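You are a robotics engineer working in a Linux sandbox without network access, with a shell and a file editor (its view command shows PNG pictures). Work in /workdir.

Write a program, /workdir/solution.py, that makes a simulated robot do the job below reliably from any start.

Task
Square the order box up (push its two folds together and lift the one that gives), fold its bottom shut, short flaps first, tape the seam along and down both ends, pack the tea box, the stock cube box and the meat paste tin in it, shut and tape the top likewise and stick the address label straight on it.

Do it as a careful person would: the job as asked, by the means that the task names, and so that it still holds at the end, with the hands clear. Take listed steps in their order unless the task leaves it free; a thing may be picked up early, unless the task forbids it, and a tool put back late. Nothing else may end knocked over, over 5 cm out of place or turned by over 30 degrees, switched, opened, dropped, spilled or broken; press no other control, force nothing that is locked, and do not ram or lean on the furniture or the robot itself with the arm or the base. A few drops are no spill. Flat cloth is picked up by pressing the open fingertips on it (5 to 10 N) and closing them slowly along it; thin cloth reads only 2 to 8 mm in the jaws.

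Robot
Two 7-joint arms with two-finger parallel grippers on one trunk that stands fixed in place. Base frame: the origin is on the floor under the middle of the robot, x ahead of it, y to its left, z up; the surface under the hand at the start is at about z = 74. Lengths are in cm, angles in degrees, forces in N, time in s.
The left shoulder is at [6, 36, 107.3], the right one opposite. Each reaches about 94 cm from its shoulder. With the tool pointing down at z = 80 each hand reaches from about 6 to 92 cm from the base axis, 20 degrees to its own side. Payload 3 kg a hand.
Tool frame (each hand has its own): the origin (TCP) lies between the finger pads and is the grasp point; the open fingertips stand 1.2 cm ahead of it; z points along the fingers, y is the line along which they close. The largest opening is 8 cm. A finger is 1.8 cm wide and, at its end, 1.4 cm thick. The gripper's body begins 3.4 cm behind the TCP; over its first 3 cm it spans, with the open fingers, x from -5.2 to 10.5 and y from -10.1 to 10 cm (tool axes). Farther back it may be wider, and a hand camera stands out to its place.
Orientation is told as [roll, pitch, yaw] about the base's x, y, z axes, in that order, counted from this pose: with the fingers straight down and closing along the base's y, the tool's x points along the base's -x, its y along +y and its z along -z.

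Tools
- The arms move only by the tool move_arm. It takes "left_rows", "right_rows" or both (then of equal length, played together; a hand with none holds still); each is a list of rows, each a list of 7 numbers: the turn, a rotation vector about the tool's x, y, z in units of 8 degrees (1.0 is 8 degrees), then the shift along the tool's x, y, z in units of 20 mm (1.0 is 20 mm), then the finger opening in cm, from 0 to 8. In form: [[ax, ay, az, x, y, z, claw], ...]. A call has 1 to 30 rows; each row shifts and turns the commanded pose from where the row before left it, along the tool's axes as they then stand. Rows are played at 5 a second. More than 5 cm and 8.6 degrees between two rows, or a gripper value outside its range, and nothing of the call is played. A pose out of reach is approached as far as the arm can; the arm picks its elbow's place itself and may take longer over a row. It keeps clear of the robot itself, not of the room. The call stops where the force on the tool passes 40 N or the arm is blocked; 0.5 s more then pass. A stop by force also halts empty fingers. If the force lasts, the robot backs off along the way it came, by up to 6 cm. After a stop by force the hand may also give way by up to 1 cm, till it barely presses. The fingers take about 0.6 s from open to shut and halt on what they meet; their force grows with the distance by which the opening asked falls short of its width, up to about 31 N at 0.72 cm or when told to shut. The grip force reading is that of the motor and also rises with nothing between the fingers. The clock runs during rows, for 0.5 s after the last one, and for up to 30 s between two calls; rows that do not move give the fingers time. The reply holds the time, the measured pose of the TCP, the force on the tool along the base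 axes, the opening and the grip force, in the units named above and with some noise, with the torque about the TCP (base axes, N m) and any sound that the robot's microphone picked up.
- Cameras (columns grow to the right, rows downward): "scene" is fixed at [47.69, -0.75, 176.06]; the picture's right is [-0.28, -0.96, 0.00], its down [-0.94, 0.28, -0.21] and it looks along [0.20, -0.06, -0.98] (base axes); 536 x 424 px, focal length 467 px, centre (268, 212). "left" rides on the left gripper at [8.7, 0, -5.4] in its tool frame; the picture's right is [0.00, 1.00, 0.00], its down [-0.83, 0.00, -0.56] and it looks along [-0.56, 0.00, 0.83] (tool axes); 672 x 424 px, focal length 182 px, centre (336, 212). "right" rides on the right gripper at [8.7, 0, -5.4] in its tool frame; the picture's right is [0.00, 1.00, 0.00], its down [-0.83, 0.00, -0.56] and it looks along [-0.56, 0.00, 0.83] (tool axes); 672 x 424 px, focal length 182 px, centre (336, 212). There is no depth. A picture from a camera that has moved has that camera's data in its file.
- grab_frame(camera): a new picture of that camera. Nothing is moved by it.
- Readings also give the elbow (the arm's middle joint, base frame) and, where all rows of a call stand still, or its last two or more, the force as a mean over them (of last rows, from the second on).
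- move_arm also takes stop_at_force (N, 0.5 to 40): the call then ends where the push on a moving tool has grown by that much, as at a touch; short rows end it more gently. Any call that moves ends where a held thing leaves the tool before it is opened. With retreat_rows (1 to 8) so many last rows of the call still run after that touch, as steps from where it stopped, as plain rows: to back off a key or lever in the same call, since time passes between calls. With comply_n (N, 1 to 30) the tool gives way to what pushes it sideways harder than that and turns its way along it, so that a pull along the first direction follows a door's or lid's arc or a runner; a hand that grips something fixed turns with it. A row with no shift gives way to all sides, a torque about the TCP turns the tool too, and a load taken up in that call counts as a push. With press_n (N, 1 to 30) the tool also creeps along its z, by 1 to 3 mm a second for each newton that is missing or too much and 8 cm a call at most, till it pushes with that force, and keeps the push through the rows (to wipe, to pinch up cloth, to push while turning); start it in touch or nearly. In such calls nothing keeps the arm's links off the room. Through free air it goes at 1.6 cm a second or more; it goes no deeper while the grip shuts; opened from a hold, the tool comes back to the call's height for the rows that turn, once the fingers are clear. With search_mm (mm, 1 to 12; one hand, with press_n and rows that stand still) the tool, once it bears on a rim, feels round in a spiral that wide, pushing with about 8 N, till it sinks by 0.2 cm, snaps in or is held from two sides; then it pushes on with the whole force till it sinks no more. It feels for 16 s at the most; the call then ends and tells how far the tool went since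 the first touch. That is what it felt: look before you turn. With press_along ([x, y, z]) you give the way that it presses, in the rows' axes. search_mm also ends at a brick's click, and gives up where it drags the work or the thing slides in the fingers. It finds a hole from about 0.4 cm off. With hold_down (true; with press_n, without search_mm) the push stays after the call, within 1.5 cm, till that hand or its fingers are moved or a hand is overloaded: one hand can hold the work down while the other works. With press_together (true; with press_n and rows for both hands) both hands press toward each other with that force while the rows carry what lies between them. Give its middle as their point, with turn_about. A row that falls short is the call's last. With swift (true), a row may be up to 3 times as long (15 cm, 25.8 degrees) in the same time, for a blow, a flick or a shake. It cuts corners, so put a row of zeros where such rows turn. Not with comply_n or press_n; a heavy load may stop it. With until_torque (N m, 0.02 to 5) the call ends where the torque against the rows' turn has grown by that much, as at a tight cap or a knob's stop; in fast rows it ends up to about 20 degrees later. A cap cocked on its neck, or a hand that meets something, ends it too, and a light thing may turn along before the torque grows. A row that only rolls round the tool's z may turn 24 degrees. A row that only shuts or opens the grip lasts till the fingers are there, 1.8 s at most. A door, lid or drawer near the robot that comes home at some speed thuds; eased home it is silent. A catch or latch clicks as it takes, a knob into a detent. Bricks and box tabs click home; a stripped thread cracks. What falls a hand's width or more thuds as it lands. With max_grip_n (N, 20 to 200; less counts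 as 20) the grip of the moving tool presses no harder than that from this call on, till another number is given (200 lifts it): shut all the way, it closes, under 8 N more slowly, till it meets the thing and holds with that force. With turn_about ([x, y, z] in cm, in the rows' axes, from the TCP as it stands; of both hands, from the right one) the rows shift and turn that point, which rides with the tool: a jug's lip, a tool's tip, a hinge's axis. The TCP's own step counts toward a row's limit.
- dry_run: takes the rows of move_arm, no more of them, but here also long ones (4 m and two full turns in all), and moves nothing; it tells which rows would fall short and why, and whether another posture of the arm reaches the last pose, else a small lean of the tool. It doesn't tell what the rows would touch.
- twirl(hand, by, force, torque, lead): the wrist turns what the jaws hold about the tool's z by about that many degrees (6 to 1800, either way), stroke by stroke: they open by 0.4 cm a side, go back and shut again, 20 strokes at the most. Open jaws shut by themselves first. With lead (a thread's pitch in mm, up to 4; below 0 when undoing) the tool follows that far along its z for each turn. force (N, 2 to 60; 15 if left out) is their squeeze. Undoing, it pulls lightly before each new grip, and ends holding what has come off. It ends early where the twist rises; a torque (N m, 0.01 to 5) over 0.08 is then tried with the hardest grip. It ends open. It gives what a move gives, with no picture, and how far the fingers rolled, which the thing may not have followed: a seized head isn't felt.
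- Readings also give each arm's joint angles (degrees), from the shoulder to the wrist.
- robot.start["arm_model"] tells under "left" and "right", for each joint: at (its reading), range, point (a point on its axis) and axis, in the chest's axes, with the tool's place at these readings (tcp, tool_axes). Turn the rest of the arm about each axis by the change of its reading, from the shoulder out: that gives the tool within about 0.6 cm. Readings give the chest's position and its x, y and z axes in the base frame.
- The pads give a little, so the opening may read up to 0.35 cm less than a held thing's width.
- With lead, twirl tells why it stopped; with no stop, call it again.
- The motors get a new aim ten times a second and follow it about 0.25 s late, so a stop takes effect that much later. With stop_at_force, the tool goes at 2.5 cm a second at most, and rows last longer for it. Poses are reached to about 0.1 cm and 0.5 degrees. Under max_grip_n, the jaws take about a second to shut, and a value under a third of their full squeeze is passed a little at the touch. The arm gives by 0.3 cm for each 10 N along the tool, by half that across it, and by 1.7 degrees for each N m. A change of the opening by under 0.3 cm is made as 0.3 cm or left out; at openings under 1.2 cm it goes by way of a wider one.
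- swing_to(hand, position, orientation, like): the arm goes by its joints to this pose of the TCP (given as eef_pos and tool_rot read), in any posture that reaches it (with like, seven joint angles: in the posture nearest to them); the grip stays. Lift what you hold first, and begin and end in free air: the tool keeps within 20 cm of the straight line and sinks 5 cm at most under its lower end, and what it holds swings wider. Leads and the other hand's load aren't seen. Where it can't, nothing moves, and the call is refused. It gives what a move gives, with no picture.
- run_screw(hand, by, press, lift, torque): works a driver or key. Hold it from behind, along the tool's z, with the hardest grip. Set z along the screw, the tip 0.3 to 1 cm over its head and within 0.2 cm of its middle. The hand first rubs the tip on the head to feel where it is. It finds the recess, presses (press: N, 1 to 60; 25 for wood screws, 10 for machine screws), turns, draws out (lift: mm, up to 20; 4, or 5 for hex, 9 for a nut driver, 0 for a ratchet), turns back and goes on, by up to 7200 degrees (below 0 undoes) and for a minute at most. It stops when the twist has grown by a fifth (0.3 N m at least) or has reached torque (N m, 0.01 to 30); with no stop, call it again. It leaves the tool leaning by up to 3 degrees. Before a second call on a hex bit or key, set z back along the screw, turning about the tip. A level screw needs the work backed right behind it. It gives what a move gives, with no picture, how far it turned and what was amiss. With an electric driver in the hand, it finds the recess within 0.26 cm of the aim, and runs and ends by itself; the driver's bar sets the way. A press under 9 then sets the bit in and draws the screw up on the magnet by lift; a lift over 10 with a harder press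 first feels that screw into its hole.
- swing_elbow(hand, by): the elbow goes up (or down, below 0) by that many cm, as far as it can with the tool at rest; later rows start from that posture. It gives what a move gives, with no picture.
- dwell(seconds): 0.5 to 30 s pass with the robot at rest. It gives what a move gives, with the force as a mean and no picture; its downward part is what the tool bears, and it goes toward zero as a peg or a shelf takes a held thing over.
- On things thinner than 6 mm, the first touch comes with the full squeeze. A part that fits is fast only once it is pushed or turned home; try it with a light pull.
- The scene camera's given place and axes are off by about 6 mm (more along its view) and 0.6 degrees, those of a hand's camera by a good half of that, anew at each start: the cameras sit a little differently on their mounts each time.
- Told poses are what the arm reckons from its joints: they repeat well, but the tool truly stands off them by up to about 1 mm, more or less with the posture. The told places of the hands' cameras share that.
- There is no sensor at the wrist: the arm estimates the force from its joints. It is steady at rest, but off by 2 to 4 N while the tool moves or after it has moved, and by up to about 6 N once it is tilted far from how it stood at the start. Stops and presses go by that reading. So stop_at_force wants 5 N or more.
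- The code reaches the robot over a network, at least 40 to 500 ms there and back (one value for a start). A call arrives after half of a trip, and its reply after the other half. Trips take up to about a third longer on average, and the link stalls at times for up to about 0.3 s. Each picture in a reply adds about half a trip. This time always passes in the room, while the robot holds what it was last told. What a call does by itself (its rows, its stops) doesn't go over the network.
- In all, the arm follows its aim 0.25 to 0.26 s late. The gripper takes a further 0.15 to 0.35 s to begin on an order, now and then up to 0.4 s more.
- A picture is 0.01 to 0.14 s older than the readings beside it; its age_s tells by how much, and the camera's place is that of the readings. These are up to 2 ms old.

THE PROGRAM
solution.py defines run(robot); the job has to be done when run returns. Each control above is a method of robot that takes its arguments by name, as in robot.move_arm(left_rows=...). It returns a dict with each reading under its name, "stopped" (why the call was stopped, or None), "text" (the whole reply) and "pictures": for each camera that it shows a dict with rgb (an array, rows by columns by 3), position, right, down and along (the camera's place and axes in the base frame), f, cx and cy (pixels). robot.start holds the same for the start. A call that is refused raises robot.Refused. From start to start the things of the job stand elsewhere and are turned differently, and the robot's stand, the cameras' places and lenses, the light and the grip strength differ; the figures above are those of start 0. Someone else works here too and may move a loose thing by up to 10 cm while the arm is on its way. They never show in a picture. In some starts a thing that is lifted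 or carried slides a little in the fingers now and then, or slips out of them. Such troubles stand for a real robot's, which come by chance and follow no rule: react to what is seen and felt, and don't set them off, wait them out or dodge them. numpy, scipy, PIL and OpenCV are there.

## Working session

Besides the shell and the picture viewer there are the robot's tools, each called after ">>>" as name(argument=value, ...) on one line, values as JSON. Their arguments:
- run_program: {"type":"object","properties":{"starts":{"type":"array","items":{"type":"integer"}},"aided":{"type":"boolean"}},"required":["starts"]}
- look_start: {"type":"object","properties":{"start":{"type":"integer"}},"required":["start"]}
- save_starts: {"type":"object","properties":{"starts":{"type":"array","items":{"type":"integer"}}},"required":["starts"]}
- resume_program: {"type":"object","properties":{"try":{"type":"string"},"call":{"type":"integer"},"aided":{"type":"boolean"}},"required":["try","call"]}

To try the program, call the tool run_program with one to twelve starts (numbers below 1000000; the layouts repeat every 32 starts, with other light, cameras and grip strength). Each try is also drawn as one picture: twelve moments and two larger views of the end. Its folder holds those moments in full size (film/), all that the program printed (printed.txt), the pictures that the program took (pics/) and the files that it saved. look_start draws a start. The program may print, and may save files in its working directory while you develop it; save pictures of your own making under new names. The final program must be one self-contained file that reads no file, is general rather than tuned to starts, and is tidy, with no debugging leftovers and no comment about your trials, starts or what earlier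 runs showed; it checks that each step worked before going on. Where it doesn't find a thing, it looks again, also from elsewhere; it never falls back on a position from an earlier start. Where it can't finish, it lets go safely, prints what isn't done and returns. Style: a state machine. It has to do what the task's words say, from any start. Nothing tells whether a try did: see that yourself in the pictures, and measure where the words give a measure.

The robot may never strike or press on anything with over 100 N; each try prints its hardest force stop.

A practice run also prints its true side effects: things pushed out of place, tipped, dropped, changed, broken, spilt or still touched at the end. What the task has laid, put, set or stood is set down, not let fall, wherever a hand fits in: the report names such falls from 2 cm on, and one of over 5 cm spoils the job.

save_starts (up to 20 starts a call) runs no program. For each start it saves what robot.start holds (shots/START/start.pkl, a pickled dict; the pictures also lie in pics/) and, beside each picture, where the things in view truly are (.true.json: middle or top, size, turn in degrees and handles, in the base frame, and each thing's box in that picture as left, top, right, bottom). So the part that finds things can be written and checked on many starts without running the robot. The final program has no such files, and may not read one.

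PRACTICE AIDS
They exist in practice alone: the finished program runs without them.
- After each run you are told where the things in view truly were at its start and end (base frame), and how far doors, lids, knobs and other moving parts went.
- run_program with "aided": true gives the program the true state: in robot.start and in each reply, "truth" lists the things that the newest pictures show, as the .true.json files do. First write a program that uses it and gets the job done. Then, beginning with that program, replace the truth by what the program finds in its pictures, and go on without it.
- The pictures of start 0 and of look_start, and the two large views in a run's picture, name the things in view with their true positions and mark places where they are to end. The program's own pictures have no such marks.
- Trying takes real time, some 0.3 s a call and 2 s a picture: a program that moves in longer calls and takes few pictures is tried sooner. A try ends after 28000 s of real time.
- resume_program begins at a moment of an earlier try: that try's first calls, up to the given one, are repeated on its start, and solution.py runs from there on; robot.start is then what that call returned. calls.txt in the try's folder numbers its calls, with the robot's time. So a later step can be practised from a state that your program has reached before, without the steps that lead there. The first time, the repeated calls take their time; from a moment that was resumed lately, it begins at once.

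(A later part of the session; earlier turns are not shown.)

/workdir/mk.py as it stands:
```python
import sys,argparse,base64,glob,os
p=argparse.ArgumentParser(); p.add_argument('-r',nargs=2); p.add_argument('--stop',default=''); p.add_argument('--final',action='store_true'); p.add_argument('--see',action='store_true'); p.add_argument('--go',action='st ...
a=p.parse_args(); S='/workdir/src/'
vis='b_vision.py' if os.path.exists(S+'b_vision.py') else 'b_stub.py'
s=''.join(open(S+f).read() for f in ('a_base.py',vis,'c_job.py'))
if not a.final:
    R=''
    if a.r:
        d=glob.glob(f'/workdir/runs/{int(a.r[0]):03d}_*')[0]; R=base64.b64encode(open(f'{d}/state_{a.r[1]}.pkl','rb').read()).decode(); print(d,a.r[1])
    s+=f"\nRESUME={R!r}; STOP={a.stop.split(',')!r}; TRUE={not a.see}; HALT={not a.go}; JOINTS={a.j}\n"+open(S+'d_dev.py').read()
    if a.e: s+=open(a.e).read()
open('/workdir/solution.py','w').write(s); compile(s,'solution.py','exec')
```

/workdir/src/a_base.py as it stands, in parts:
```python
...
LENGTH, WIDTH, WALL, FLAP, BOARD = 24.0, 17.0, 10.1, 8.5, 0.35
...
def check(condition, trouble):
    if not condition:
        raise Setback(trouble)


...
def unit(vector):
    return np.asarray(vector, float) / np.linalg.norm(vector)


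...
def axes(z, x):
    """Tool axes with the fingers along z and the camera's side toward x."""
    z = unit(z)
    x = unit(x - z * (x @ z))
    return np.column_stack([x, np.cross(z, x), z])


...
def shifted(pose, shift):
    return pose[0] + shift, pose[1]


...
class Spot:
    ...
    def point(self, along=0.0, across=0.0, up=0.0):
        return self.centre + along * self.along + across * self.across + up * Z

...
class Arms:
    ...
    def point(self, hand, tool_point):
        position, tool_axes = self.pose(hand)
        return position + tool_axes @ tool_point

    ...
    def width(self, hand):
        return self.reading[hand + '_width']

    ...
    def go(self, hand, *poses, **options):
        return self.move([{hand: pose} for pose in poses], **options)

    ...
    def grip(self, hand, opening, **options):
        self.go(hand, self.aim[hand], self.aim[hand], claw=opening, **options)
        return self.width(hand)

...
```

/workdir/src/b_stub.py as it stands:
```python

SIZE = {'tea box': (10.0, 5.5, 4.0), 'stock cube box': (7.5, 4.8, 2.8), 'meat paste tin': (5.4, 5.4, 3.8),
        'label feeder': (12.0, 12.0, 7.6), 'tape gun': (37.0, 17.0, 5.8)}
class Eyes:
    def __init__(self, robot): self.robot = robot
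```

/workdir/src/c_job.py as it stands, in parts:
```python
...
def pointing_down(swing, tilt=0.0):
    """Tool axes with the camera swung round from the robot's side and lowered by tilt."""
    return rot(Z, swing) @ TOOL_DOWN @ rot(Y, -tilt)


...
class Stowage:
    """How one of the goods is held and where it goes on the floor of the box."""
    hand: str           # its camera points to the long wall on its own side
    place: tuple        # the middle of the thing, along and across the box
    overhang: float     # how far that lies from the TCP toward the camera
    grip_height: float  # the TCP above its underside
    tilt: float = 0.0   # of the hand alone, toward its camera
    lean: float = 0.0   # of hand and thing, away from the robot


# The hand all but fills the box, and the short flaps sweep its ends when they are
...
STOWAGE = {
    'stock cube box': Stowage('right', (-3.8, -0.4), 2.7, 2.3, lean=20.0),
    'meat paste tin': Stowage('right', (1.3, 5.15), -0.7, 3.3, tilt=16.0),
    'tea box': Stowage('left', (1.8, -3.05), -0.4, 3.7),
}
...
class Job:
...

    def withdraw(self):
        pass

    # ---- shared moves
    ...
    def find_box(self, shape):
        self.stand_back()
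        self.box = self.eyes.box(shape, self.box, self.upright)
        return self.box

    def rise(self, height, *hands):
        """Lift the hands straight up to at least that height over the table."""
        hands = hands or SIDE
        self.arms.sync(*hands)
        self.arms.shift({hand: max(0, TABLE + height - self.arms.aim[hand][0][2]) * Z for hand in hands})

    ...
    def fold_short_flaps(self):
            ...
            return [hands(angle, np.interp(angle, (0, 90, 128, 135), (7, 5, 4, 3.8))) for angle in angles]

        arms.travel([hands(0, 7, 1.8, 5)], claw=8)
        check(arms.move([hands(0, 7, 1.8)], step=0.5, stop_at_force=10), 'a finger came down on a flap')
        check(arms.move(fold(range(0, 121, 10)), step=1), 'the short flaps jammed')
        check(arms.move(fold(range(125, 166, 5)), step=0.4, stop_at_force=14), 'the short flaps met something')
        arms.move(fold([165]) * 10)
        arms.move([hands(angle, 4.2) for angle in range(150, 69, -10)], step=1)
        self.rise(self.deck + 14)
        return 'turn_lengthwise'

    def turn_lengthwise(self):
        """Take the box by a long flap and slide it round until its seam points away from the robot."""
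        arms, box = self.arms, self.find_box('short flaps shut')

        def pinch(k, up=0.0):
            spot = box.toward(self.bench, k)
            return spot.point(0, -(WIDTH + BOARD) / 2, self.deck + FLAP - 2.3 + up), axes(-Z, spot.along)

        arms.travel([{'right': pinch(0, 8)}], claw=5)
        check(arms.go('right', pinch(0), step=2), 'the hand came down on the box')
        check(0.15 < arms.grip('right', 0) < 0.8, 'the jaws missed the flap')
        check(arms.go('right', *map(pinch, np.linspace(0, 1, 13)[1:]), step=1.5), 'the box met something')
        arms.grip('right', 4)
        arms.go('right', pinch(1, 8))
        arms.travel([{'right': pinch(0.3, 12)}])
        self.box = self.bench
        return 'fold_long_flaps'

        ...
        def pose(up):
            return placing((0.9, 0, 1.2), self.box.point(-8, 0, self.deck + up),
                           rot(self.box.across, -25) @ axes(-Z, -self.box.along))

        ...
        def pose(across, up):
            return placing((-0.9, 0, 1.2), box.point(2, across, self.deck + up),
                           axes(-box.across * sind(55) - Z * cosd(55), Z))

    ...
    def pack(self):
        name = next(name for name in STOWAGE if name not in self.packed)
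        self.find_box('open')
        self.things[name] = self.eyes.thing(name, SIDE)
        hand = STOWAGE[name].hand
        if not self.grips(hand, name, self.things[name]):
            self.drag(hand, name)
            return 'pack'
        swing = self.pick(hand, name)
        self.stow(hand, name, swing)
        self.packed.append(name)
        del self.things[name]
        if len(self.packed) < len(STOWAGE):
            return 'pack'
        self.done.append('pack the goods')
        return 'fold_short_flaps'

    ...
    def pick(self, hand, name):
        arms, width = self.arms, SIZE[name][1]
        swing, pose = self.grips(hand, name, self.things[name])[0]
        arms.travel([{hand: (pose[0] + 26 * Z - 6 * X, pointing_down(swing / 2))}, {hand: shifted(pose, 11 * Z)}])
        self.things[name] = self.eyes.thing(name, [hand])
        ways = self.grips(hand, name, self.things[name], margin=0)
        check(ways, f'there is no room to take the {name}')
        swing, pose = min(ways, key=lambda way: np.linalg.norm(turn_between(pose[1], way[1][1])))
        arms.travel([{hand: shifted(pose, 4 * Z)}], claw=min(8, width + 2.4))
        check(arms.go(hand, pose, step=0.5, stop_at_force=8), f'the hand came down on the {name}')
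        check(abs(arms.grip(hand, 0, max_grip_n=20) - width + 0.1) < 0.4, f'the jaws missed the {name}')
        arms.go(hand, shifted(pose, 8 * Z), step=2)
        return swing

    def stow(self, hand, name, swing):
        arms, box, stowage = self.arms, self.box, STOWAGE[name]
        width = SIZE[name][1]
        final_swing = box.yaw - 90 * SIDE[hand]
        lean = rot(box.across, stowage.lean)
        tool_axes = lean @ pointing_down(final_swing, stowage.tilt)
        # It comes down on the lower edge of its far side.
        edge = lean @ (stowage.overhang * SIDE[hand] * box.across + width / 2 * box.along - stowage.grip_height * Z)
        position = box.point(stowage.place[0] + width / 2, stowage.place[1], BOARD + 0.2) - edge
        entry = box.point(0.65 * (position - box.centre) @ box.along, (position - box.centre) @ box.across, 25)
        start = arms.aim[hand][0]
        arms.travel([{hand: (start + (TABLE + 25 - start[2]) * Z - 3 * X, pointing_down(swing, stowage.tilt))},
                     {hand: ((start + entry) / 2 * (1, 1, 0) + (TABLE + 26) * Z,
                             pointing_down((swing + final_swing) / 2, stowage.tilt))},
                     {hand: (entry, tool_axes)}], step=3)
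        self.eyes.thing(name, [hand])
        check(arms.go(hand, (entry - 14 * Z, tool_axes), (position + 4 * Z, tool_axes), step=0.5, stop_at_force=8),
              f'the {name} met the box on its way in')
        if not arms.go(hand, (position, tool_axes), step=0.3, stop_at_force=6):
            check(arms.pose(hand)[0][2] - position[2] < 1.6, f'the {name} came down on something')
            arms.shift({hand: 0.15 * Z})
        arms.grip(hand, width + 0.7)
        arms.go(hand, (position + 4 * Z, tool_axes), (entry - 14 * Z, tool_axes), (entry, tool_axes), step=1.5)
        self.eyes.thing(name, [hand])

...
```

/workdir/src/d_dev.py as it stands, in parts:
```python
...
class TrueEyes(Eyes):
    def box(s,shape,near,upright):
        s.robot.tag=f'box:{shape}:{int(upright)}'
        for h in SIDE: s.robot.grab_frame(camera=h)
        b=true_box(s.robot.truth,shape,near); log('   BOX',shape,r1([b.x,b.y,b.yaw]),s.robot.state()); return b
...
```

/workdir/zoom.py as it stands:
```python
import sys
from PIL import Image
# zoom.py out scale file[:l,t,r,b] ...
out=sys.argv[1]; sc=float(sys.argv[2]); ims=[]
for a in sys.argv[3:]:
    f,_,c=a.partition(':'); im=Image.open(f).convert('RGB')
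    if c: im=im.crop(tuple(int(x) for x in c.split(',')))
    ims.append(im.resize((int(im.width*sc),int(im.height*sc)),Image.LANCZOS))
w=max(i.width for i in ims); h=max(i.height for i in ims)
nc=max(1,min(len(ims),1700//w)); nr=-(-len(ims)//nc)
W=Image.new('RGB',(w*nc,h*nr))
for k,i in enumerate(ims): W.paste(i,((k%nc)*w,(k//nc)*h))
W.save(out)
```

```bash
cd /workdir && cat runs/051_start2/log.txt | cut -c1-200
```

```text
== turn_upright call 98 t226
99 t230 l[48.8,15.4,38.9] F[0,-1,0] w8.00 q[14,-25,13,140,-4,46,30] r[48.7,-28.6,39.0] F[1,-3,1] w8.00 q[5,-33,6,148,0,45,10]  
   BOX shut [62.6,-7.2,-9.4] bbf90 fbf90 lbf90 lw88 rbf91 ([60.8, -15.7, 87.6], -9.0, 90)
102 t234 l[62.4,8.2,27.5] F[2,1,1] w4.49 q[11,22,-2,115,88,79,8] r[57.4,-21.8,27.4] F[6,0,2] w4.49 q[14,6,-18,138,95,76,2]  
103 t237 l[61.8,5.3,12.8] F[2,0,0] w4.49 q[13,40,-1,109,93,77,-4] r[57.9,-18.9,12.7] F[5,1,4] w4.49 q[15,29,-16,132,106,82,-14]  
104 t238 l[61.6,3.4,12.8] F[3,7,1] w4.52 q[14,40,0,109,95,75,-4] r[58.2,-16.8,12.7] F[1,-8,5] w4.52 q[16,29,-14,131,108,80,-13]  
105 t239 l[61.6,3.3,12.8] F[3,8,1] w4.52 q[14,40,0,109,95,75,-4] r[58.3,-16.9,12.7] F[2,-9,5] w4.52 q[16,29,-14,131,108,80,-13]  
106 t243 l[63.6,3.7,21.7] F[3,7,0] w4.52 q[12,42,-1,93,78,93,100] r[59.4,-16.4,21.7] F[2,-6,1] w4.49 q[14,24,-14,124,92,88,89]  
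107 t245 l[63.6,3.8,18.0] F[2,8,0] w4.52 q[12,46,-1,91,78,93,98] r[59.5,-16.3,18.0] F[3,-7,4] w4.49 q[13,29,-14,122,93,88,85]  
108 t248 l[64.0,5.7,15.2] F[1,0,0] w4.49 q[12,50,-3,89,78,95,96] r[58.9,-18.3,15.2] F[6,4,2] w4.49 q[13,32,-16,122,92,91,82]  
109 t253 l[61.9,6.1,15.3] F[1,1,1] w4.49 q[9,40,1,111,98,84,-62] r[56.8,-17.9,15.4] F[5,1,3] w4.49 q[17,27,-16,138,117,89,-72]  
110 t255 l[61.6,4.3,15.3] F[2,9,2] w4.49 q[10,39,2,111,100,82,-62] r[57.3,-15.9,15.4] F[2,-10,4] w4.52 q[20,27,-16,137,120,89,-72]  
111 t259 l[61.7,4.2,21.2] F[-4,9,0] w4.56 q[10,22,9,123,112,57,31] r[68.1,-15.4,21.3] F[8,-7,2] w4.56 q[14,44,-17,89,79,101,44]  
112 t261 l[61.7,4.2,11.2] F[-4,8,1] w4.56 q[11,36,7,118,116,61,22] r[68.2,-15.4,11.3] F[10,-6,3] w4.56 q[13,56,-16,84,81,100,38]  
113 t264 l[61.2,6.1,8.5] F[2,1,0] w4.49 q[10,38,6,119,115,63,19] r[68.6,-17.1,8.5] F[3,3,1] w4.49 q[10,60,-16,79,80,101,37]  
114 t267 l[59.3,11.8,33.3] F[1,0,0] w4.49 q[6,2,5,133,102,61,46] r[70.6,-22.8,33.3] F[4,2,1] w4.49 q[8,40,-21,79,78,113,55]  
== pack call 114 t267
115 t271 l[49.0,15.6,39.0] F[0,0,1] w8.00 q[5,-26,21,140,1,45,25] r[49.0,-28.4,39.1] F[1,0,1] w8.00 q[26,-33,-14,147,-17,47,23]  
   BOX open [62.0,-6.4,16.0] bbf90 fbf90 lbf90 lw88 rbf90 ([64.7, -14.6, 79.2], -164.0, 90)
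   THING stock cube box [71.2, -34.9, 75.4] -179.0 0
118 t274 r[69.6,-33.4,5.9] F[1,-1,1] w0.97 q[23,38,-20,113,29,23,-63]  
119 t276 r[69.7,-33.3,4.3] F[1,-1,0] w0.97 q[22,40,-18,112,29,22,-64] TOUCH 
120 t278 r[67.7,-31.5,4.2] F[4,-1,5] w0.94 q[24,38,-18,116,30,19,-62]  
121 t280 r[67.6,-31.4,23.7] F[2,-1,1] w0.97 q[34,16,-30,118,11,39,-49]  
== pack call 121 t280
122 t282 l[49.0,15.6,39.0] F[1,1,1] w8.00 q[5,-25,21,140,0,46,25] r[49.0,-28.3,39.0] F[3,0,1] w8.00 q[31,-34,-18,147,-20,47,26]  
   BOX open [62.0,-6.4,16.0] bbf90 fbf90 lbf90 lw88 rbf90 ([64.7, -14.6, 79.2], -164.0, 90)
   THING stock cube box [69.1, -33.3, 75.4] -179.0 0
125 t285 r[71.7,-33.3,13.4] F[3,0,1] w8.00 q[25,36,-26,102,20,47,-11]  
   THING stock cube box [69.1, -33.3, 75.4] -179.0 0
127 t286 r[71.8,-33.2,6.3] F[1,-2,0] w7.22 q[23,43,-22,100,23,41,-13]  
128 t289 r[71.7,-33.3,2.2] F[1,-2,2] w7.22 q[21,48,-20,99,24,38,-14]  
129 t291 r[71.8,-33.3,2.2] F[1,-2,2] w4.64 q[21,48,-20,99,24,38,-14]  
130 t293 r[71.8,-33.3,10.2] F[2,-2,0] w4.64 q[25,39,-25,101,22,44,-12]  
131 t297 r[59.6,-4.7,25.0] F[2,-2,-1] w4.64 q[34,29,-7,87,7,84,-80]  
   THING stock cube box [59.8, -7.1, 97.9] -76.0 20
133 t304 r[59.3,-4.7,10.0] F[2,-2,2] w4.64 q[35,40,-7,93,9,68,-82]  
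134 t306 r[58.6,-4.9,7.5] F[1,0,2] w4.64 q[35,41,-6,94,10,64,-82]  
135 t309 r[58.6,-4.9,3.6] F[0,0,6] w4.64 q[34,46,-6,93,10,61,-82]  
136 t311 r[58.6,-4.9,3.6] F[1,0,2] w5.54 q[34,46,-6,93,9,61,-82]  
137 t315 r[59.5,-4.6,24.9] F[0,-1,-1] w5.54 q[33,29,-5,87,6,84,-79]  
   THING stock cube box [58.8, -7.4, 76.1] -75.0 8
== pack call 138 t315
139 t319 l[49.0,15.7,39.1] F[0,1,0] w8.00 q[5,-26,21,140,0,46,26] r[49.0,-28.3,39.0] F[2,-1,0] w8.00 q[17,-32,-5,147,-10,46,18]  
   BOX open [62.0,-6.4,16.0] bbf90 fbf90 lbf90 lw88 rbf90 ([64.7, -14.7, 79.2], -164.0, 90)
   THING meat paste tin [55.9, -30.9, 75.9] -151.0 0
142 t322 r[55.4,-31.2,14.3] F[1,-2,2] w8.00 q[23,8,-15,146,35,14,-53]  
   THING meat paste tin [55.9, -30.9, 75.9] -151.0 0
144 t323 r[55.3,-31.2,7.2] F[2,0,2] w8.00 q[13,20,-1,141,57,6,-73]  
145 t325 r[55.3,-31.2,3.3] F[2,-1,3] w8.00 q[5,28,8,137,67,1,-84]  
146 t327 r[55.3,-31.2,3.2] F[1,-1,3] w5.34 q[5,28,8,137,67,1,-84]  
147 t328 r[55.2,-31.2,11.2] F[1,0,-1] w5.34 q[20,13,-9,144,44,10,-61]  
148 t333 r[61.4,-1.9,24.9] F[1,-2,0] w5.34 q[35,21,-7,104,23,54,-92]  
   THING meat paste tin [61.2, -1.1, 97.5] -73.0 0
150 t339 r[61.6,-1.9,10.0] F[1,0,2] w5.34 q[32,35,-3,106,28,39,-98]  
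151 t341 r[61.9,-1.8,7.8] F[1,1,1] w5.34 q[33,38,-4,104,30,38,-100]  
152 t343 r[62.0,-1.9,6.4] F[1,0,2] w5.34 q[32,40,-3,104,30,37,-100] TOUCH 
SETBACK the meat paste tin came down on something
END bbf90 fbf90 lbf90 lw88 rbf90 ([64.7, -14.7, 79.2], -164.0, 90)
```

```bash
cd /workdir && ls runs/051_start2/pics runs/051_start2/film | tr '\n' ' '; python zoom.py v/a.png 1.2 runs/051_start2/film/11_*.png $(ls runs/051_start2/pics/*_right.png | tail -5 | head -2) $(ls runs/051_start2/pics/*_right.png | tail -1)
```

```text
runs/051_start2/film: 00_225s.png 01_237s.png 02_237s.png 03_253s.png 04_267s.png 05_281s.png 06_281s.png 07_297s.png 08_315s.png 09_333s.png 10_333s.png 11_343s.png  runs/051_start2/pics: 133_left.json 133_left.png 134_right.json 134_right.png 152_left.json 152_left.png 153_right.json 153_right.png 160_left.json 160_left.png 161_right.json 161_right.png 163_right.json 163_right.png 170_right.json 170_right.png 177_right.json 177_right.png 179_left.json 179_left.png 180_right.json 180_right.png 182_right.json 182_right.png 189_right.json 189_right.png 
```

View /workdir/v/a.png

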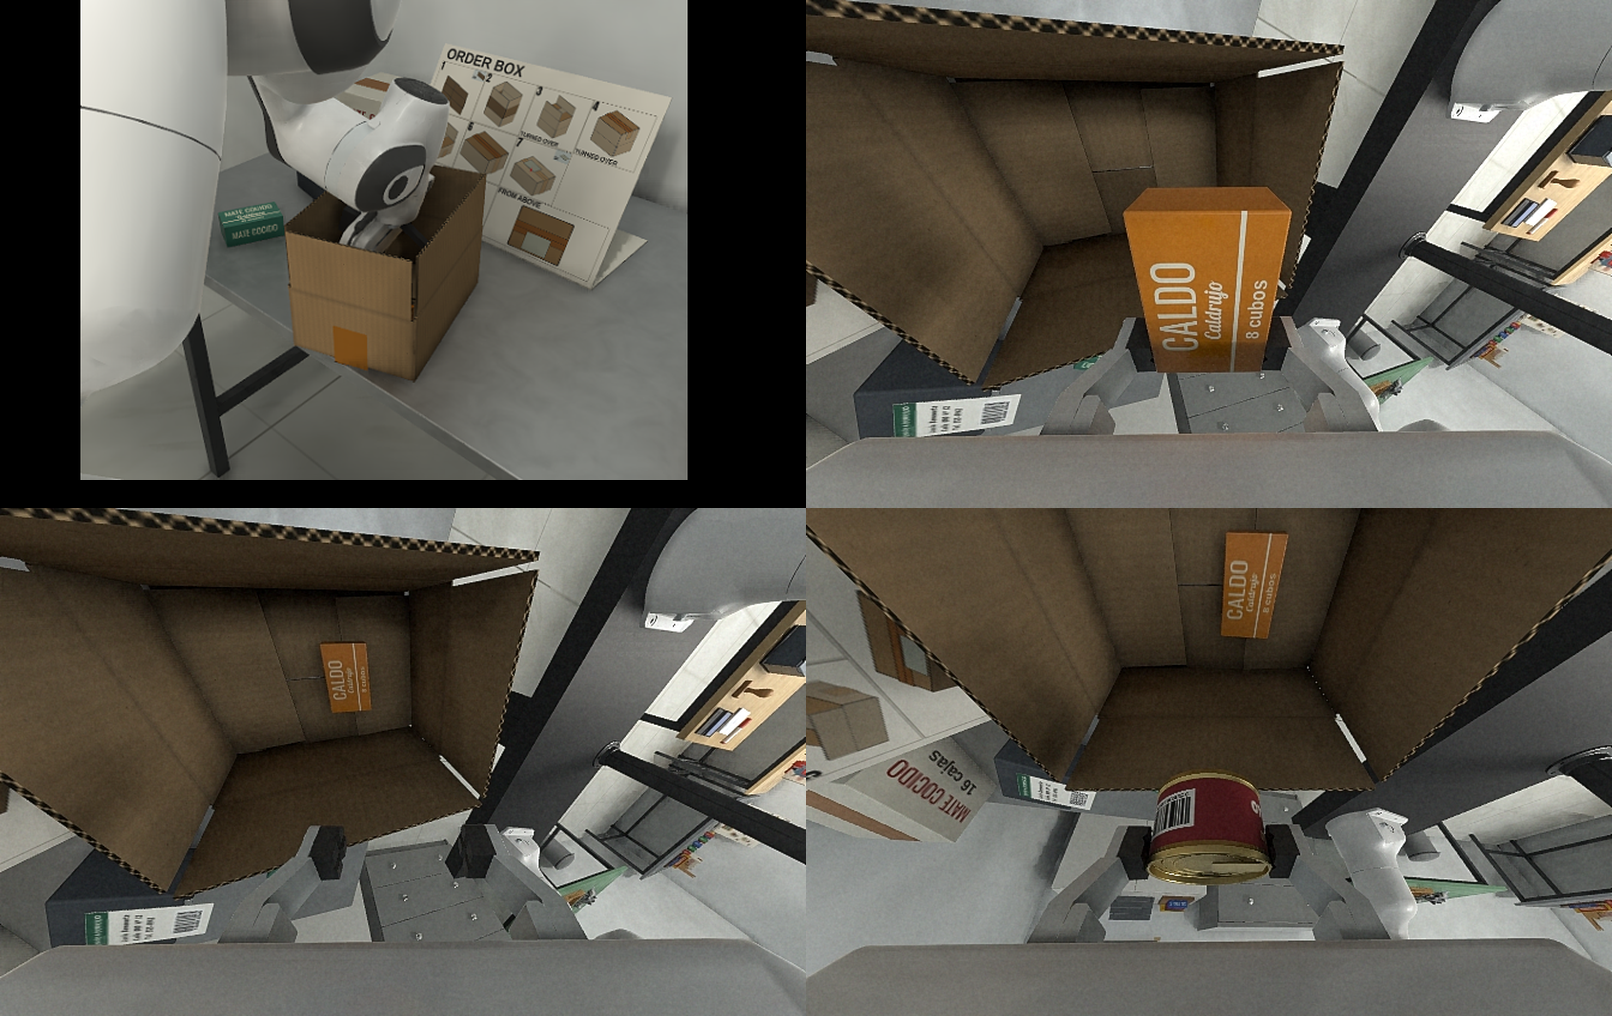

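```bash
cd /workdir && python - <<'EOF'
p='src/c_job.py'; s=open(p).read()
s=s.replace("(-3.8, -0.4), 2.7, 2.3","(-3.9, -0.5), 2.8, 2.3").replace("(1.3, 5.15), -0.7","(1.55, 5.2), -0.7").replace("(1.8, -3.05), -0.4","(1.75, -3.1), -0.45")
s=s.replace("stowage.place[1], BOARD + 0.2) - edge","stowage.place[1], 2 * BOARD) - edge")
a=s.index("        if not arms.go(hand, (position, tool_axes), step=0.3"); b=s.index("        arms.go(hand, (position + 4 * Z, tool_axes), (entry - 14 * Z")
s=s[:a]+'''        for _ in range(3):
            arms.go(hand, (position, tool_axes), step=0.3, stop_at_force=6)
            short = arms.pose(hand)[0][2] - position[2]
            if short < 1.5:
                break
            position = position + 0.4 * unit(box.along + np.sign(stowage.place[1]) * box.across)
            arms.go(hand, shifted(arms.aim[hand], 0.6 * Z), (position + (short + 0.6) * Z, tool_axes), step=0.5)
        arms.grip(hand, width + 0.9 + stowage.lean / 12)
'''+s[b:]
open(p,'w').write(s)
EOF
python mk.py -r 51 121 --stop label
```

```text
/workdir/runs/051_start2 121
```

>>> resume_program(try="runs/051_start2", call=121, aided=true)

```text
start 2: the program ran to its end; ended at 392 s after 55 calls; force stops 0; side effects: none; picture: runs/052_start2/film.png
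truly, at the start (base frame, cm): order box middle [66.0, 3.9, 74.2], turned -78.0 degrees; tea box middle [62.3, 26.2, 76.0], turned -25.0 degrees; order box inside top [61.6, 3.0, 82.8], turned -78.0 degrees; stock cube box middle [71.2, -34.9, 75.4], turned -179.0 degrees; meat paste tin middle [55.9, -30.9, 75.9], turned -151.0 degrees; address label middle [80.3, 27.4, 81.5], turned -104.0 degrees; order box left wall middle [65.3, 7.3, 74.9], turned to 2.0 degrees (shut 90.0, open 0.0); order box left bottom flap middle [56.5, 5.5, 74.9], turned to 0.0 degrees (shut 90.0, open 0.0); order box left top flap middle [74.1, 9.1, 74.9], turned to 0.0 degrees (shut 90.0, open 0.0); order box back bottom flap middle [60.2, -14.7, 75.2], turned to 0.0 degrees (shut 90.0, open 0.0); order box right bottom flap middle [61.3, -18.0, 74.5], turned to -0.0 degrees (shut 90.0, open 0.0); label feeder middle [82.8, 26.7, 77.7], turned -104.0 degrees; order box back wall middle [69.4, -12.8, 75.2], turned to 178.0 degrees (shut 90.0, open 0.0); order box front bottom flap middle [56.8, 2.0, 74.2], turned to 0.0 degrees (shut 90.0, open 0.0); order box right wall middle [70.1, -16.2, 74.5], turned to 2.0 degrees (shut 90.0, open 0.0); order box front top flap middle [75.2, 5.7, 74.2], turned to 0.0 degrees (shut 90.0, open 0.0)
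truly, at the end (base frame, cm): order box middle [64.7, -14.7, 79.2], turned -164.0 degrees; tea box middle [64.5, -9.1, 76.6], turned -74.0 degrees; order box inside top [62.3, -6.4, 74.8], turned -164.0 degrees; stock cube box middle [69.2, -33.3, 75.4], turned 180.0 degrees; meat paste tin middle [61.9, -1.1, 76.5], turned -73.0 degrees; address label middle [80.3, 27.4, 81.5], turned -104.0 degrees; order box left top flap middle [73.7, -3.1, 88.2], turned to 0.0 degrees (shut 90.0, open 0.0); order box right top flap middle [50.3, -9.8, 88.2], turned to 0.0 degrees (shut 90.0, open 0.0); order box right wall middle [50.3, -9.8, 79.2], turned to 87.8 degrees (shut 90.0, open 0.0); order box left wall middle [73.7, -3.1, 79.2], turned to 87.8 degrees (shut 90.0, open 0.0); order box front top flap middle [64.7, -14.7, 88.6], turned to -0.3 degrees (shut 90.0, open 0.0); order box back top flap middle [59.3, 1.8, 88.6], turned to 0.5 degrees (shut 90.0, open 0.0); order box leaflet middle [96.0, -4.7, 87.3], turned -92.0 degrees; order box left bottom flap middle [69.6, -4.4, 74.6], turned to 89.9 degrees (shut 90.0, open 0.0); order box right bottom flap middle [54.4, -8.5, 74.6], turned to 89.9 degrees (shut 90.0, open 0.0); order box back wall middle [59.3, 1.8, 79.2], turned to 92.2 degrees (shut 90.0, open 0.0)
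truly, parts that move: order box left wall turns from 90 (shut) to 0 (open) degrees: 2 at the start, 2 to 87.8 on the way, 87.8 at the end; order box left bottom flap turns from 90 (shut) to 0 (open) degrees: 0 at the start, 0 to 90 on the way, 89.9 at the end; order box left top flap turns from 90 (shut) to 0 (open) degrees: 0 at the start, 0 to 0 on the way, 0 at the end; order box back bottom flap turns from 90 (shut) to 0 (open) degrees: 0 at the start, 0 to 90.3 on the way, 90.2 at the end; order box right bottom flap turns from 90 (shut) to 0 (open) degrees: -0 at the start, -0 to 91 on the way, 89.9 at the end; order box back wall turns from 90 (shut) to 0 (open) degrees: 178 at the start, 92.2 to 178 on the way, 92.2 at the end; order box front bottom flap turns from 90 (shut) to 0 (open) degrees: 0 at the start, 0 to 90.2 on the way, 90.2 at the end; order box right wall turns from 90 (shut) to 0 (open) degrees: 2 at the start, 2 to 87.8 on the way, 87.8 at the end
SETBACK fold_short_flaps an arm did not reach its place
```

```bash
cd /workdir && cat runs/052_start2/log.txt | cut -c1-200
```

```text
== pack call 121 t280
122 t282 l[49.0,15.6,39.0] F[1,1,1] w8.00 r[49.0,-28.3,39.0] F[3,0,1] w8.00  
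   BOX open [62.0,-6.4,16.0] bbf90 fbf90 lbf90 lw88 rbf90 ([64.7, -14.6, 79.2], -164.0, 90)
   THING stock cube box [69.1, -33.3, 75.4] -179.0 0
125 t285 r[71.8,-33.2,13.3] F[3,0,1] w8.00  
   THING stock cube box [69.1, -33.3, 75.4] -179.0 0
127 t286 r[71.9,-33.3,6.3] F[1,-2,0] w7.22  
128 t288 r[71.9,-33.2,2.3] F[0,-2,2] w7.22  
129 t291 r[72.0,-33.3,2.4] F[1,-2,3] w4.64  
130 t293 r[71.9,-33.2,9.9] F[2,-2,2] w3.47 q[24,40,-24,101,22,44,-12] stopped in row 4 (right hand): the held thing left the tool; the commanded pose is now the measured one 
131 t297 r[59.5,-4.8,25.0] F[2,-2,0] w0.00  
   THING stock cube box [69.2, -33.3, 75.4] 180.0 0
133 t304 r[59.2,-4.8,10.0] F[3,-2,3] w0.00  
134 t306 r[58.4,-5.0,7.7] F[1,0,2] w0.00  
135 t309 r[58.5,-5.0,3.6] F[1,0,2] w0.00  
136 t310 r[58.5,-5.0,3.6] F[1,0,2] w7.33  
137 t314 r[59.4,-4.7,25.0] F[1,0,-1] w7.33  
   THING stock cube box [69.2, -33.3, 75.4] 180.0 0
== pack call 138 t314
139 t318 l[49.0,15.6,39.0] F[1,0,1] w8.00 r[49.0,-28.3,39.0] F[1,-1,0] w8.00  
   BOX open [62.0,-6.4,16.0] bbf90 fbf90 lbf90 lw88 rbf90 ([64.7, -14.7, 79.2], -164.0, 90)
   THING meat paste tin [55.9, -30.9, 75.9] -151.0 0
142 t320 r[55.3,-31.2,14.3] F[0,-1,1] w8.00  
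   THING meat paste tin [55.9, -30.9, 75.9] -151.0 0
144 t322 r[55.3,-31.2,7.3] F[1,-2,0] w8.00  
145 t324 r[55.3,-31.3,3.3] F[1,0,3] w8.00  
146 t326 r[55.3,-31.3,3.3] F[1,0,4] w5.34  
147 t328 r[55.2,-31.2,11.2] F[2,0,-1] w5.34  
148 t332 r[61.6,-1.9,25.1] F[2,-3,1] w5.34  
   THING meat paste tin [61.4, -1.1, 97.7] -73.0 1
150 t338 r[61.9,-2.0,10.2] F[2,-1,3] w5.34  
151 t340 r[62.2,-1.8,8.1] F[1,0,2] w5.34  
152 t343 r[62.2,-1.8,4.1] F[1,-1,2] w5.34  
153 t344 r[62.3,-1.8,4.2] F[1,-1,3] w6.36  
154 t348 r[61.6,-2.0,25.2] F[1,1,0] w6.36  
   THING meat paste tin [61.9, -1.1, 76.5] -73.0 5
== pack call 155 t348
156 t352 l[49.0,15.5,39.0] F[0,1,1] w8.00 r[49.1,-28.5,39.0] F[2,0,-1] w7.96  
   BOX open [62.0,-6.4,16.0] bbf90 fbf90 lbf90 lw88 rbf90 ([64.7, -14.7, 79.2], -164.0, 90)
   THING tea box [62.3, 26.2, 76.0] -25.0 0
159 t354 l[62.0,26.5,14.8] F[0,0,0] w8.00  
   THING tea box [62.3, 26.2, 76.0] -25.0 0
161 t356 l[61.8,26.3,7.7] F[0,-1,1] w8.00  
162 t359 l[61.8,26.4,3.6] F[0,0,1] w8.00  
163 t361 l[61.8,26.4,3.7] F[0,0,1] w5.38  
164 t362 l[61.8,26.4,11.7] F[1,0,-1] w5.38  
165 t366 l[63.8,-8.7,25.0] F[1,-1,0] w5.38  
   THING tea box [63.9, -9.3, 97.4] -74.0 0
167 t373 l[64.0,-8.6,10.2] F[0,1,0] w5.38  
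168 t375 l[64.4,-8.6,8.5] F[0,0,0] w5.38  
169 t378 l[64.4,-8.5,4.4] F[1,-1,0] w5.38  
170 t379 l[64.4,-8.5,4.4] F[1,-1,0] w6.40  
171 t383 l[63.7,-8.7,25.0] F[0,0,1] w6.40  
   THING tea box [64.5, -9.1, 76.6] -74.0 4
== fold_short_flaps call 172 t383
173 t386 l[49.1,15.6,39.1] F[1,-1,0] w8.00 r[49.1,-28.5,39.0] F[1,-1,0] w7.96  
   BOX open [62.0,-6.4,16.0] bbf90 fbf90 lbf90 lw88 rbf90 ([64.7, -14.7, 79.2], -164.0, 90)
176 t392 l[44.4,-11.4,24.7] F[1,0,0] w8.00 r[77.9,-2.6,25.3] F[2,0,0] w7.96  
SETBACK an arm did not reach its place
END bbf90 fbf90 lbf90 lw88 rbf90 ([64.7, -14.7, 79.2], -164.0, 90)
```

```bash
cd /workdir && ls runs/052_start2/film | tr '\n' ' '; grep -n "^13[01] \|^12[89] " runs/052_start2/calls.txt | cut -c1-300; cat runs/052_start2/printed.txt; python zoom.py v/a.png 1.2 runs/052_start2/film/11_*.png $(ls runs/052_start2/pics/*_right.png | tail -3 | head -1) $(ls runs/052_start2/pics/*_left.png | tail -2 )
```

```text
00_225s.png 01_237s.png 02_253s.png 03_267s.png 04_281s.png 05_297s.png 06_297s.png 07_314s.png 08_331s.png 09_352s.png 10_373s.png 11_392s.png 128:128 288.4 s move_arm
129:129 291.2 s move_arm
130:130 292.6 s move_arm
131:131 297.2 s move_arm
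SETBACK fold_short_flaps an arm did not reach its place
```

View /workdir/v/a.png

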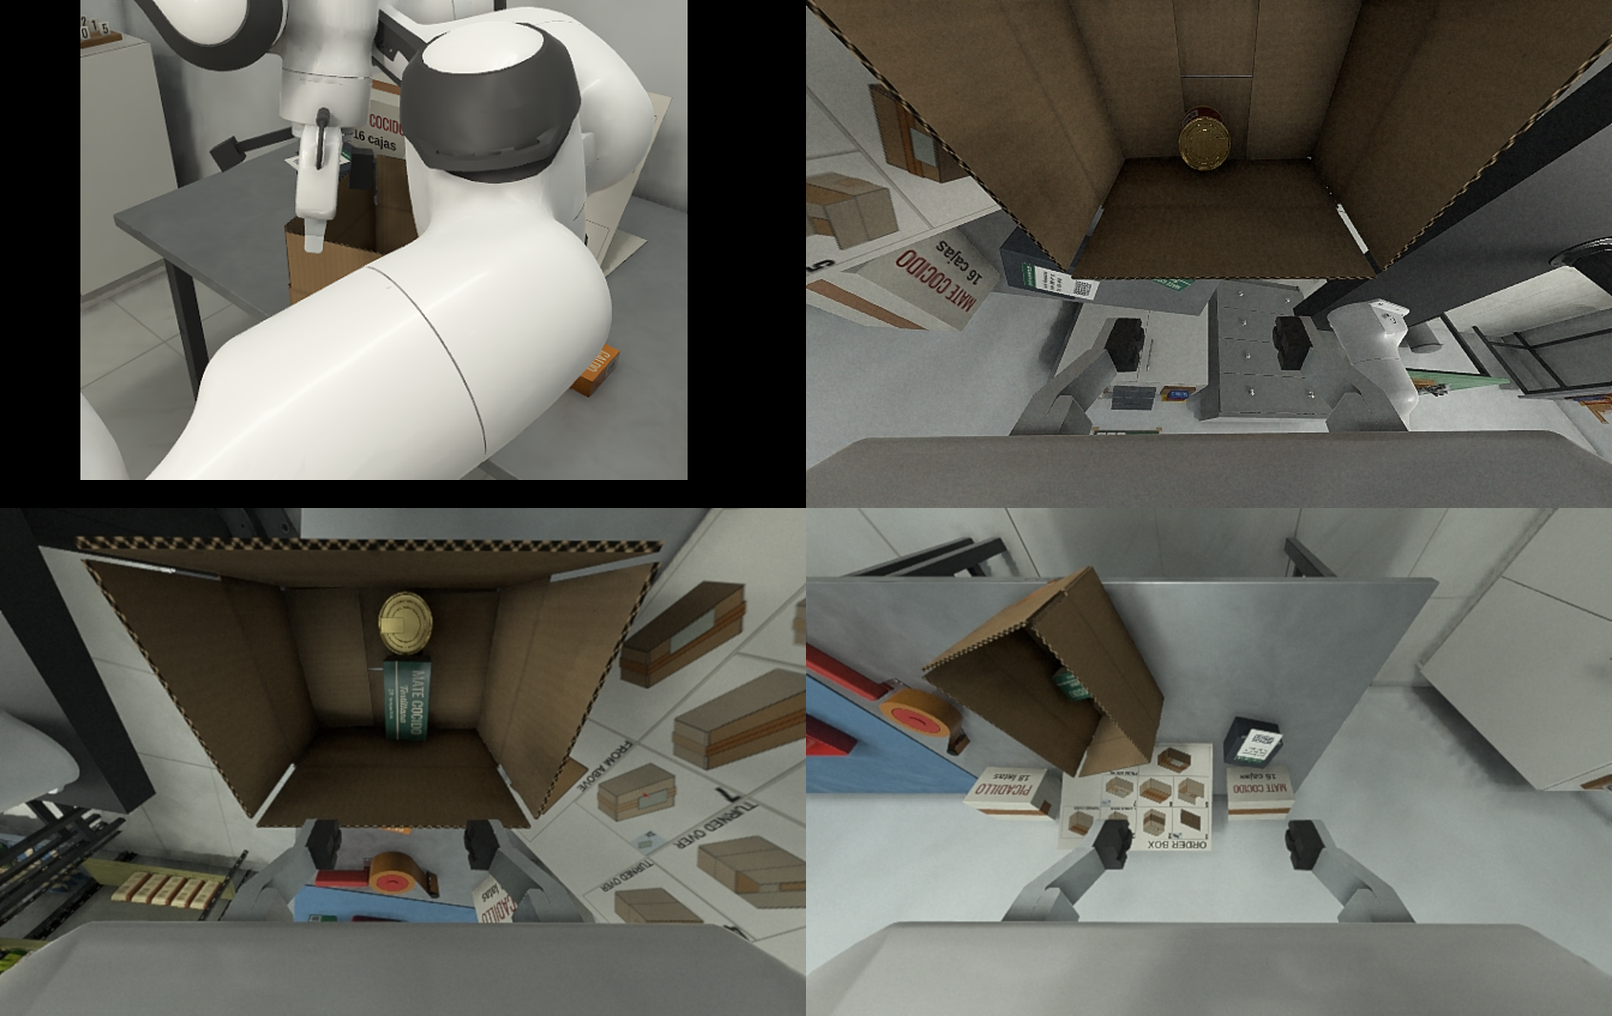

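```bash
cd /workdir && python - <<'EOF'
p='src/c_job.py'; s=open(p).read()
s=s.replace('''    def withdraw(self):
        pass
''','''    def withdraw(self):
        self.rise(28)
''')
s=s.replace("""        arms.go(hand, shifted(pose, 8 * Z), step=2)
        return swing""","""        arms.go(hand, shifted(pose, 8 * Z), step=2)
        check(abs(arms.width(hand) - width + 0.1) < 0.4, f'the {name} slipped from the jaws')
        return swing""")
s=s.replace("""        self.done.append('pack the goods')
        return 'fold_short_flaps'""","""        self.done.append('pack the goods')
        return 'turn_lengthwise'""")
s=s.replace("""        self.rise(self.deck + 14)
        return 'turn_lengthwise'""","""        self.rise(self.deck + 14)
        return 'turn_lengthwise' if crosswise else 'fold_long_flaps'""")
s=s.replace("""        arms, box = self.arms, self.find_box('short flaps shut')

        def pinch""","""        arms, box = self.arms, self.find_box('open' if self.upright else 'short flaps shut')

        def pinch""")
s=s.replace("""        self.box = self.bench
        return 'fold_long_flaps'""","""        self.box = self.bench
        return 'fold_short_flaps' if self.upright else 'fold_long_flaps'""")
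open(p,'w').write(s)
EOF
python mk.py -r 51 121 --stop label --go
```

```text
/workdir/runs/051_start2 121
```

>>> resume_program(try="runs/051_start2", call=121, aided=true)

```text
start 2: the program ran to its end; ended at 423 s after 71 calls; force stops 0; side effects: none; picture: runs/053_start2/film.png
truly, at the start (base frame, cm): order box middle [66.0, 3.9, 74.2], turned -78.0 degrees; tea box middle [62.3, 26.2, 76.0], turned -25.0 degrees; order box inside top [61.6, 3.0, 82.8], turned -78.0 degrees; stock cube box middle [71.2, -34.9, 75.4], turned -179.0 degrees; meat paste tin middle [55.9, -30.9, 75.9], turned -151.0 degrees; address label middle [80.3, 27.4, 81.5], turned -104.0 degrees; order box left wall middle [65.3, 7.3, 74.9], turned to 2.0 degrees (shut 90.0, open 0.0); order box left bottom flap middle [56.5, 5.5, 74.9], turned to 0.0 degrees (shut 90.0, open 0.0); order box left top flap middle [74.1, 9.1, 74.9], turned to 0.0 degrees (shut 90.0, open 0.0); order box back bottom flap middle [60.2, -14.7, 75.2], turned to 0.0 degrees (shut 90.0, open 0.0); order box right bottom flap middle [61.3, -18.0, 74.5], turned to -0.0 degrees (shut 90.0, open 0.0); label feeder middle [82.8, 26.7, 77.7], turned -104.0 degrees; order box back wall middle [69.4, -12.8, 75.2], turned to 178.0 degrees (shut 90.0, open 0.0); order box front bottom flap middle [56.8, 2.0, 74.2], turned to 0.0 degrees (shut 90.0, open 0.0); order box right wall middle [70.1, -16.2, 74.5], turned to 2.0 degrees (shut 90.0, open 0.0); order box front top flap middle [75.2, 5.7, 74.2], turned to 0.0 degrees (shut 90.0, open 0.0)
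truly, at the end (base frame, cm): order box middle [64.7, -14.7, 79.2], turned -164.0 degrees; tea box middle [64.3, -9.0, 76.6], turned -74.0 degrees; order box inside top [62.3, -6.4, 74.8], turned -164.0 degrees; stock cube box middle [57.9, -8.0, 76.1], turned -77.0 degrees; meat paste tin middle [62.1, -1.2, 76.5], turned -73.0 degrees; address label middle [80.3, 27.4, 81.5], turned -104.0 degrees; order box front top flap middle [64.7, -14.7, 88.6], turned to -0.0 degrees (shut 90.0, open 0.0); order box right top flap middle [50.3, -9.8, 88.2], turned to 0.0 degrees (shut 90.0, open 0.0); order box left top flap middle [73.7, -3.1, 88.2], turned to 0.0 degrees (shut 90.0, open 0.0); order box back top flap middle [59.3, 1.8, 88.6], turned to 0.5 degrees (shut 90.0, open 0.0); order box right wall middle [50.3, -9.8, 79.2], turned to 87.8 degrees (shut 90.0, open 0.0); order box front bottom flap middle [63.5, -10.6, 74.2], turned to 90.2 degrees (shut 90.0, open 0.0); order box left wall middle [73.7, -3.1, 79.2], turned to 87.8 degrees (shut 90.0, open 0.0); order box back wall middle [59.3, 1.8, 79.2], turned to 92.2 degrees (shut 90.0, open 0.0); order box right bottom flap middle [54.4, -8.5, 74.6], turned to 89.9 degrees (shut 90.0, open 0.0); order box left bottom flap middle [69.6, -4.4, 74.6], turned to 89.9 degrees (shut 90.0, open 0.0)
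truly, parts that move: order box left wall turns from 90 (shut) to 0 (open) degrees: 2 at the start, 2 to 87.8 on the way, 87.8 at the end; order box left bottom flap turns from 90 (shut) to 0 (open) degrees: 0 at the start, 0 to 89.9 on the way, 89.9 at the end; order box left top flap turns from 90 (shut) to 0 (open) degrees: 0 at the start, 0 to 0 on the way, 0 at the end; order box back bottom flap turns from 90 (shut) to 0 (open) degrees: 0 at the start, 0 to 90.2 on the way, 90.2 at the end; order box right bottom flap turns from 90 (shut) to 0 (open) degrees: -0 at the start, -0 to 89.9 on the way, 89.9 at the end; order box back wall turns from 90 (shut) to 0 (open) degrees: 178 at the start, 92.2 to 178 on the way, 92.2 at the end; order box front bottom flap turns from 90 (shut) to 0 (open) degrees: 0 at the start, 0 to 90.2 on the way, 90.2 at the end; order box right wall turns from 90 (shut) to 0 (open) degrees: 2 at the start, 2 to 87.8 on the way, 87.8 at the end
turn_lengthwise: an arm did not reach its place
turn_lengthwise: an arm did not reach its place
turn_lengthwise: an arm did not reach its place
turn_lengthwise: an arm did not reach its place
Not done: fold the top shut, tape the top, stick the label on
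```

```bash
cd /workdir && cat runs/053_start2/log.txt | cut -c1-200 | awk '/== turn_length/{f=1} f||/THING|SETB|==|left the/'
```

```text
== pack call 121 t280
   THING stock cube box [69.1, -33.3, 75.4] -179.0 0
   THING stock cube box [69.1, -33.3, 75.4] -179.0 0
   THING stock cube box [59.8, -7.4, 98.1] -74.0 20
   THING stock cube box [58.2, -8.0, 76.1] -74.0 0
== pack call 138 t314
   THING meat paste tin [55.9, -30.9, 75.9] -151.0 0
   THING meat paste tin [55.9, -30.9, 75.9] -151.0 0
   THING meat paste tin [61.7, -1.2, 97.6] -74.0 0
   THING meat paste tin [62.1, -1.2, 76.5] -73.0 5
== pack call 155 t349
   THING tea box [62.3, 26.2, 76.0] -25.0 0
   THING tea box [62.3, 26.2, 76.0] -25.0 0
   THING tea box [63.8, -9.1, 97.2] -74.0 0
   THING tea box [64.3, -9.0, 76.6] -74.0 4
== turn_lengthwise call 172 t383
173 t386 l[49.1,15.5,39.0] F[1,-2,0] w8.00 r[49.1,-28.4,39.0] F[1,-1,0] w7.96  
   BOX open [62.0,-6.4,16.0] bbf90 fbf90 lbf90 lw88 rbf90 ([64.7, -14.7, 79.2], -164.0, 90)
176 t392 r[62.3,-16.6,26.7] F[2,-2,2] w4.95  
SETBACK an arm did not reach its place
177 t393 l[49.0,15.5,39.0] F[1,-1,0] w8.00 r[62.3,-16.6,28.0] F[0,-2,1] w4.95  
== turn_lengthwise call 177 t393
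178 t398 l[49.0,15.5,39.0] F[2,-1,0] w8.00 r[49.0,-28.4,39.0] F[2,-2,2] w7.96  
   BOX open [62.0,-6.4,16.0] bbf90 fbf90 lbf90 lw88 rbf90 ([64.7, -14.7, 79.2], -164.0, 90)
181 t402 r[62.4,-16.7,26.8] F[2,-1,1] w4.95  
SETBACK an arm did not reach its place
182 t403 l[49.0,15.5,39.0] F[1,0,1] w8.00 r[62.4,-16.7,28.0] F[3,0,0] w4.95  
== turn_lengthwise call 182 t403
183 t408 l[49.1,15.5,39.0] F[1,0,1] w8.00 r[48.9,-28.5,38.9] F[2,-1,0] w7.96  
   BOX open [62.0,-6.4,16.0] bbf90 fbf90 lbf90 lw88 rbf90 ([64.7, -14.7, 79.2], -164.0, 90)
186 t412 r[62.4,-16.6,26.6] F[3,-2,0] w4.95  
SETBACK an arm did not reach its place
187 t413 l[49.1,15.5,39.0] F[0,0,1] w8.00 r[62.4,-16.7,28.1] F[2,-1,-2] w4.95  
== turn_lengthwise call 187 t413
188 t417 l[49.0,15.5,39.0] F[1,0,0] w8.00 r[48.9,-28.4,39.0] F[3,0,1] w7.96  
   BOX open [62.0,-6.4,16.0] bbf90 fbf90 lbf90 lw88 rbf90 ([64.7, -14.7, 79.2], -164.0, 90)
191 t422 r[62.3,-16.6,26.7] F[1,-2,1] w4.95  
SETBACK an arm did not reach its place
192 t423 l[49.1,15.5,39.0] F[2,1,1] w8.00 r[62.3,-16.7,28.0] F[1,-2,0] w4.95  
END bbf90 fbf90 lbf90 lw88 rbf90 ([64.7, -14.7, 79.2], -164.0, 90)
```

```bash
cd /workdir && python - <<'EOF'
p='src/c_job.py'; s=open(p).read()
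s=s.replace("""            return spot.point(0, -(WIDTH + BOARD) / 2, self.deck + FLAP - 2.3 + up), axes(-Z, spot.along)""","""            return (spot.point(0, -(WIDTH + BOARD) / 2, self.deck + FLAP - 2.3 + up),
                    pointing_down(spot.yaw + (0 if self.upright else 180)))""")
s=s.replace("(-3.9, -0.5), 2.8, 2.3","(-3.7, -0.5), 2.75, 2.1")
s=s.replace("""    lean: float = 0.0   # of hand and thing, away from the robot
""","""    lean: float = 0.0   # of hand and thing, away from the robot
    spare: float = 0.0  # left under it, so that the fingers keep off its neighbour
""").replace("-0.45, 3.7),","-0.45, 3.7, spare=0.5),").replace("stowage.place[1], 2 * BOARD) - edge","stowage.place[1], 2 * BOARD + stowage.spare) - edge")
open(p,'w').write(s)
EOF
python mk.py -r 51 121 --stop label --go
```

```text
/workdir/runs/051_start2 121
```

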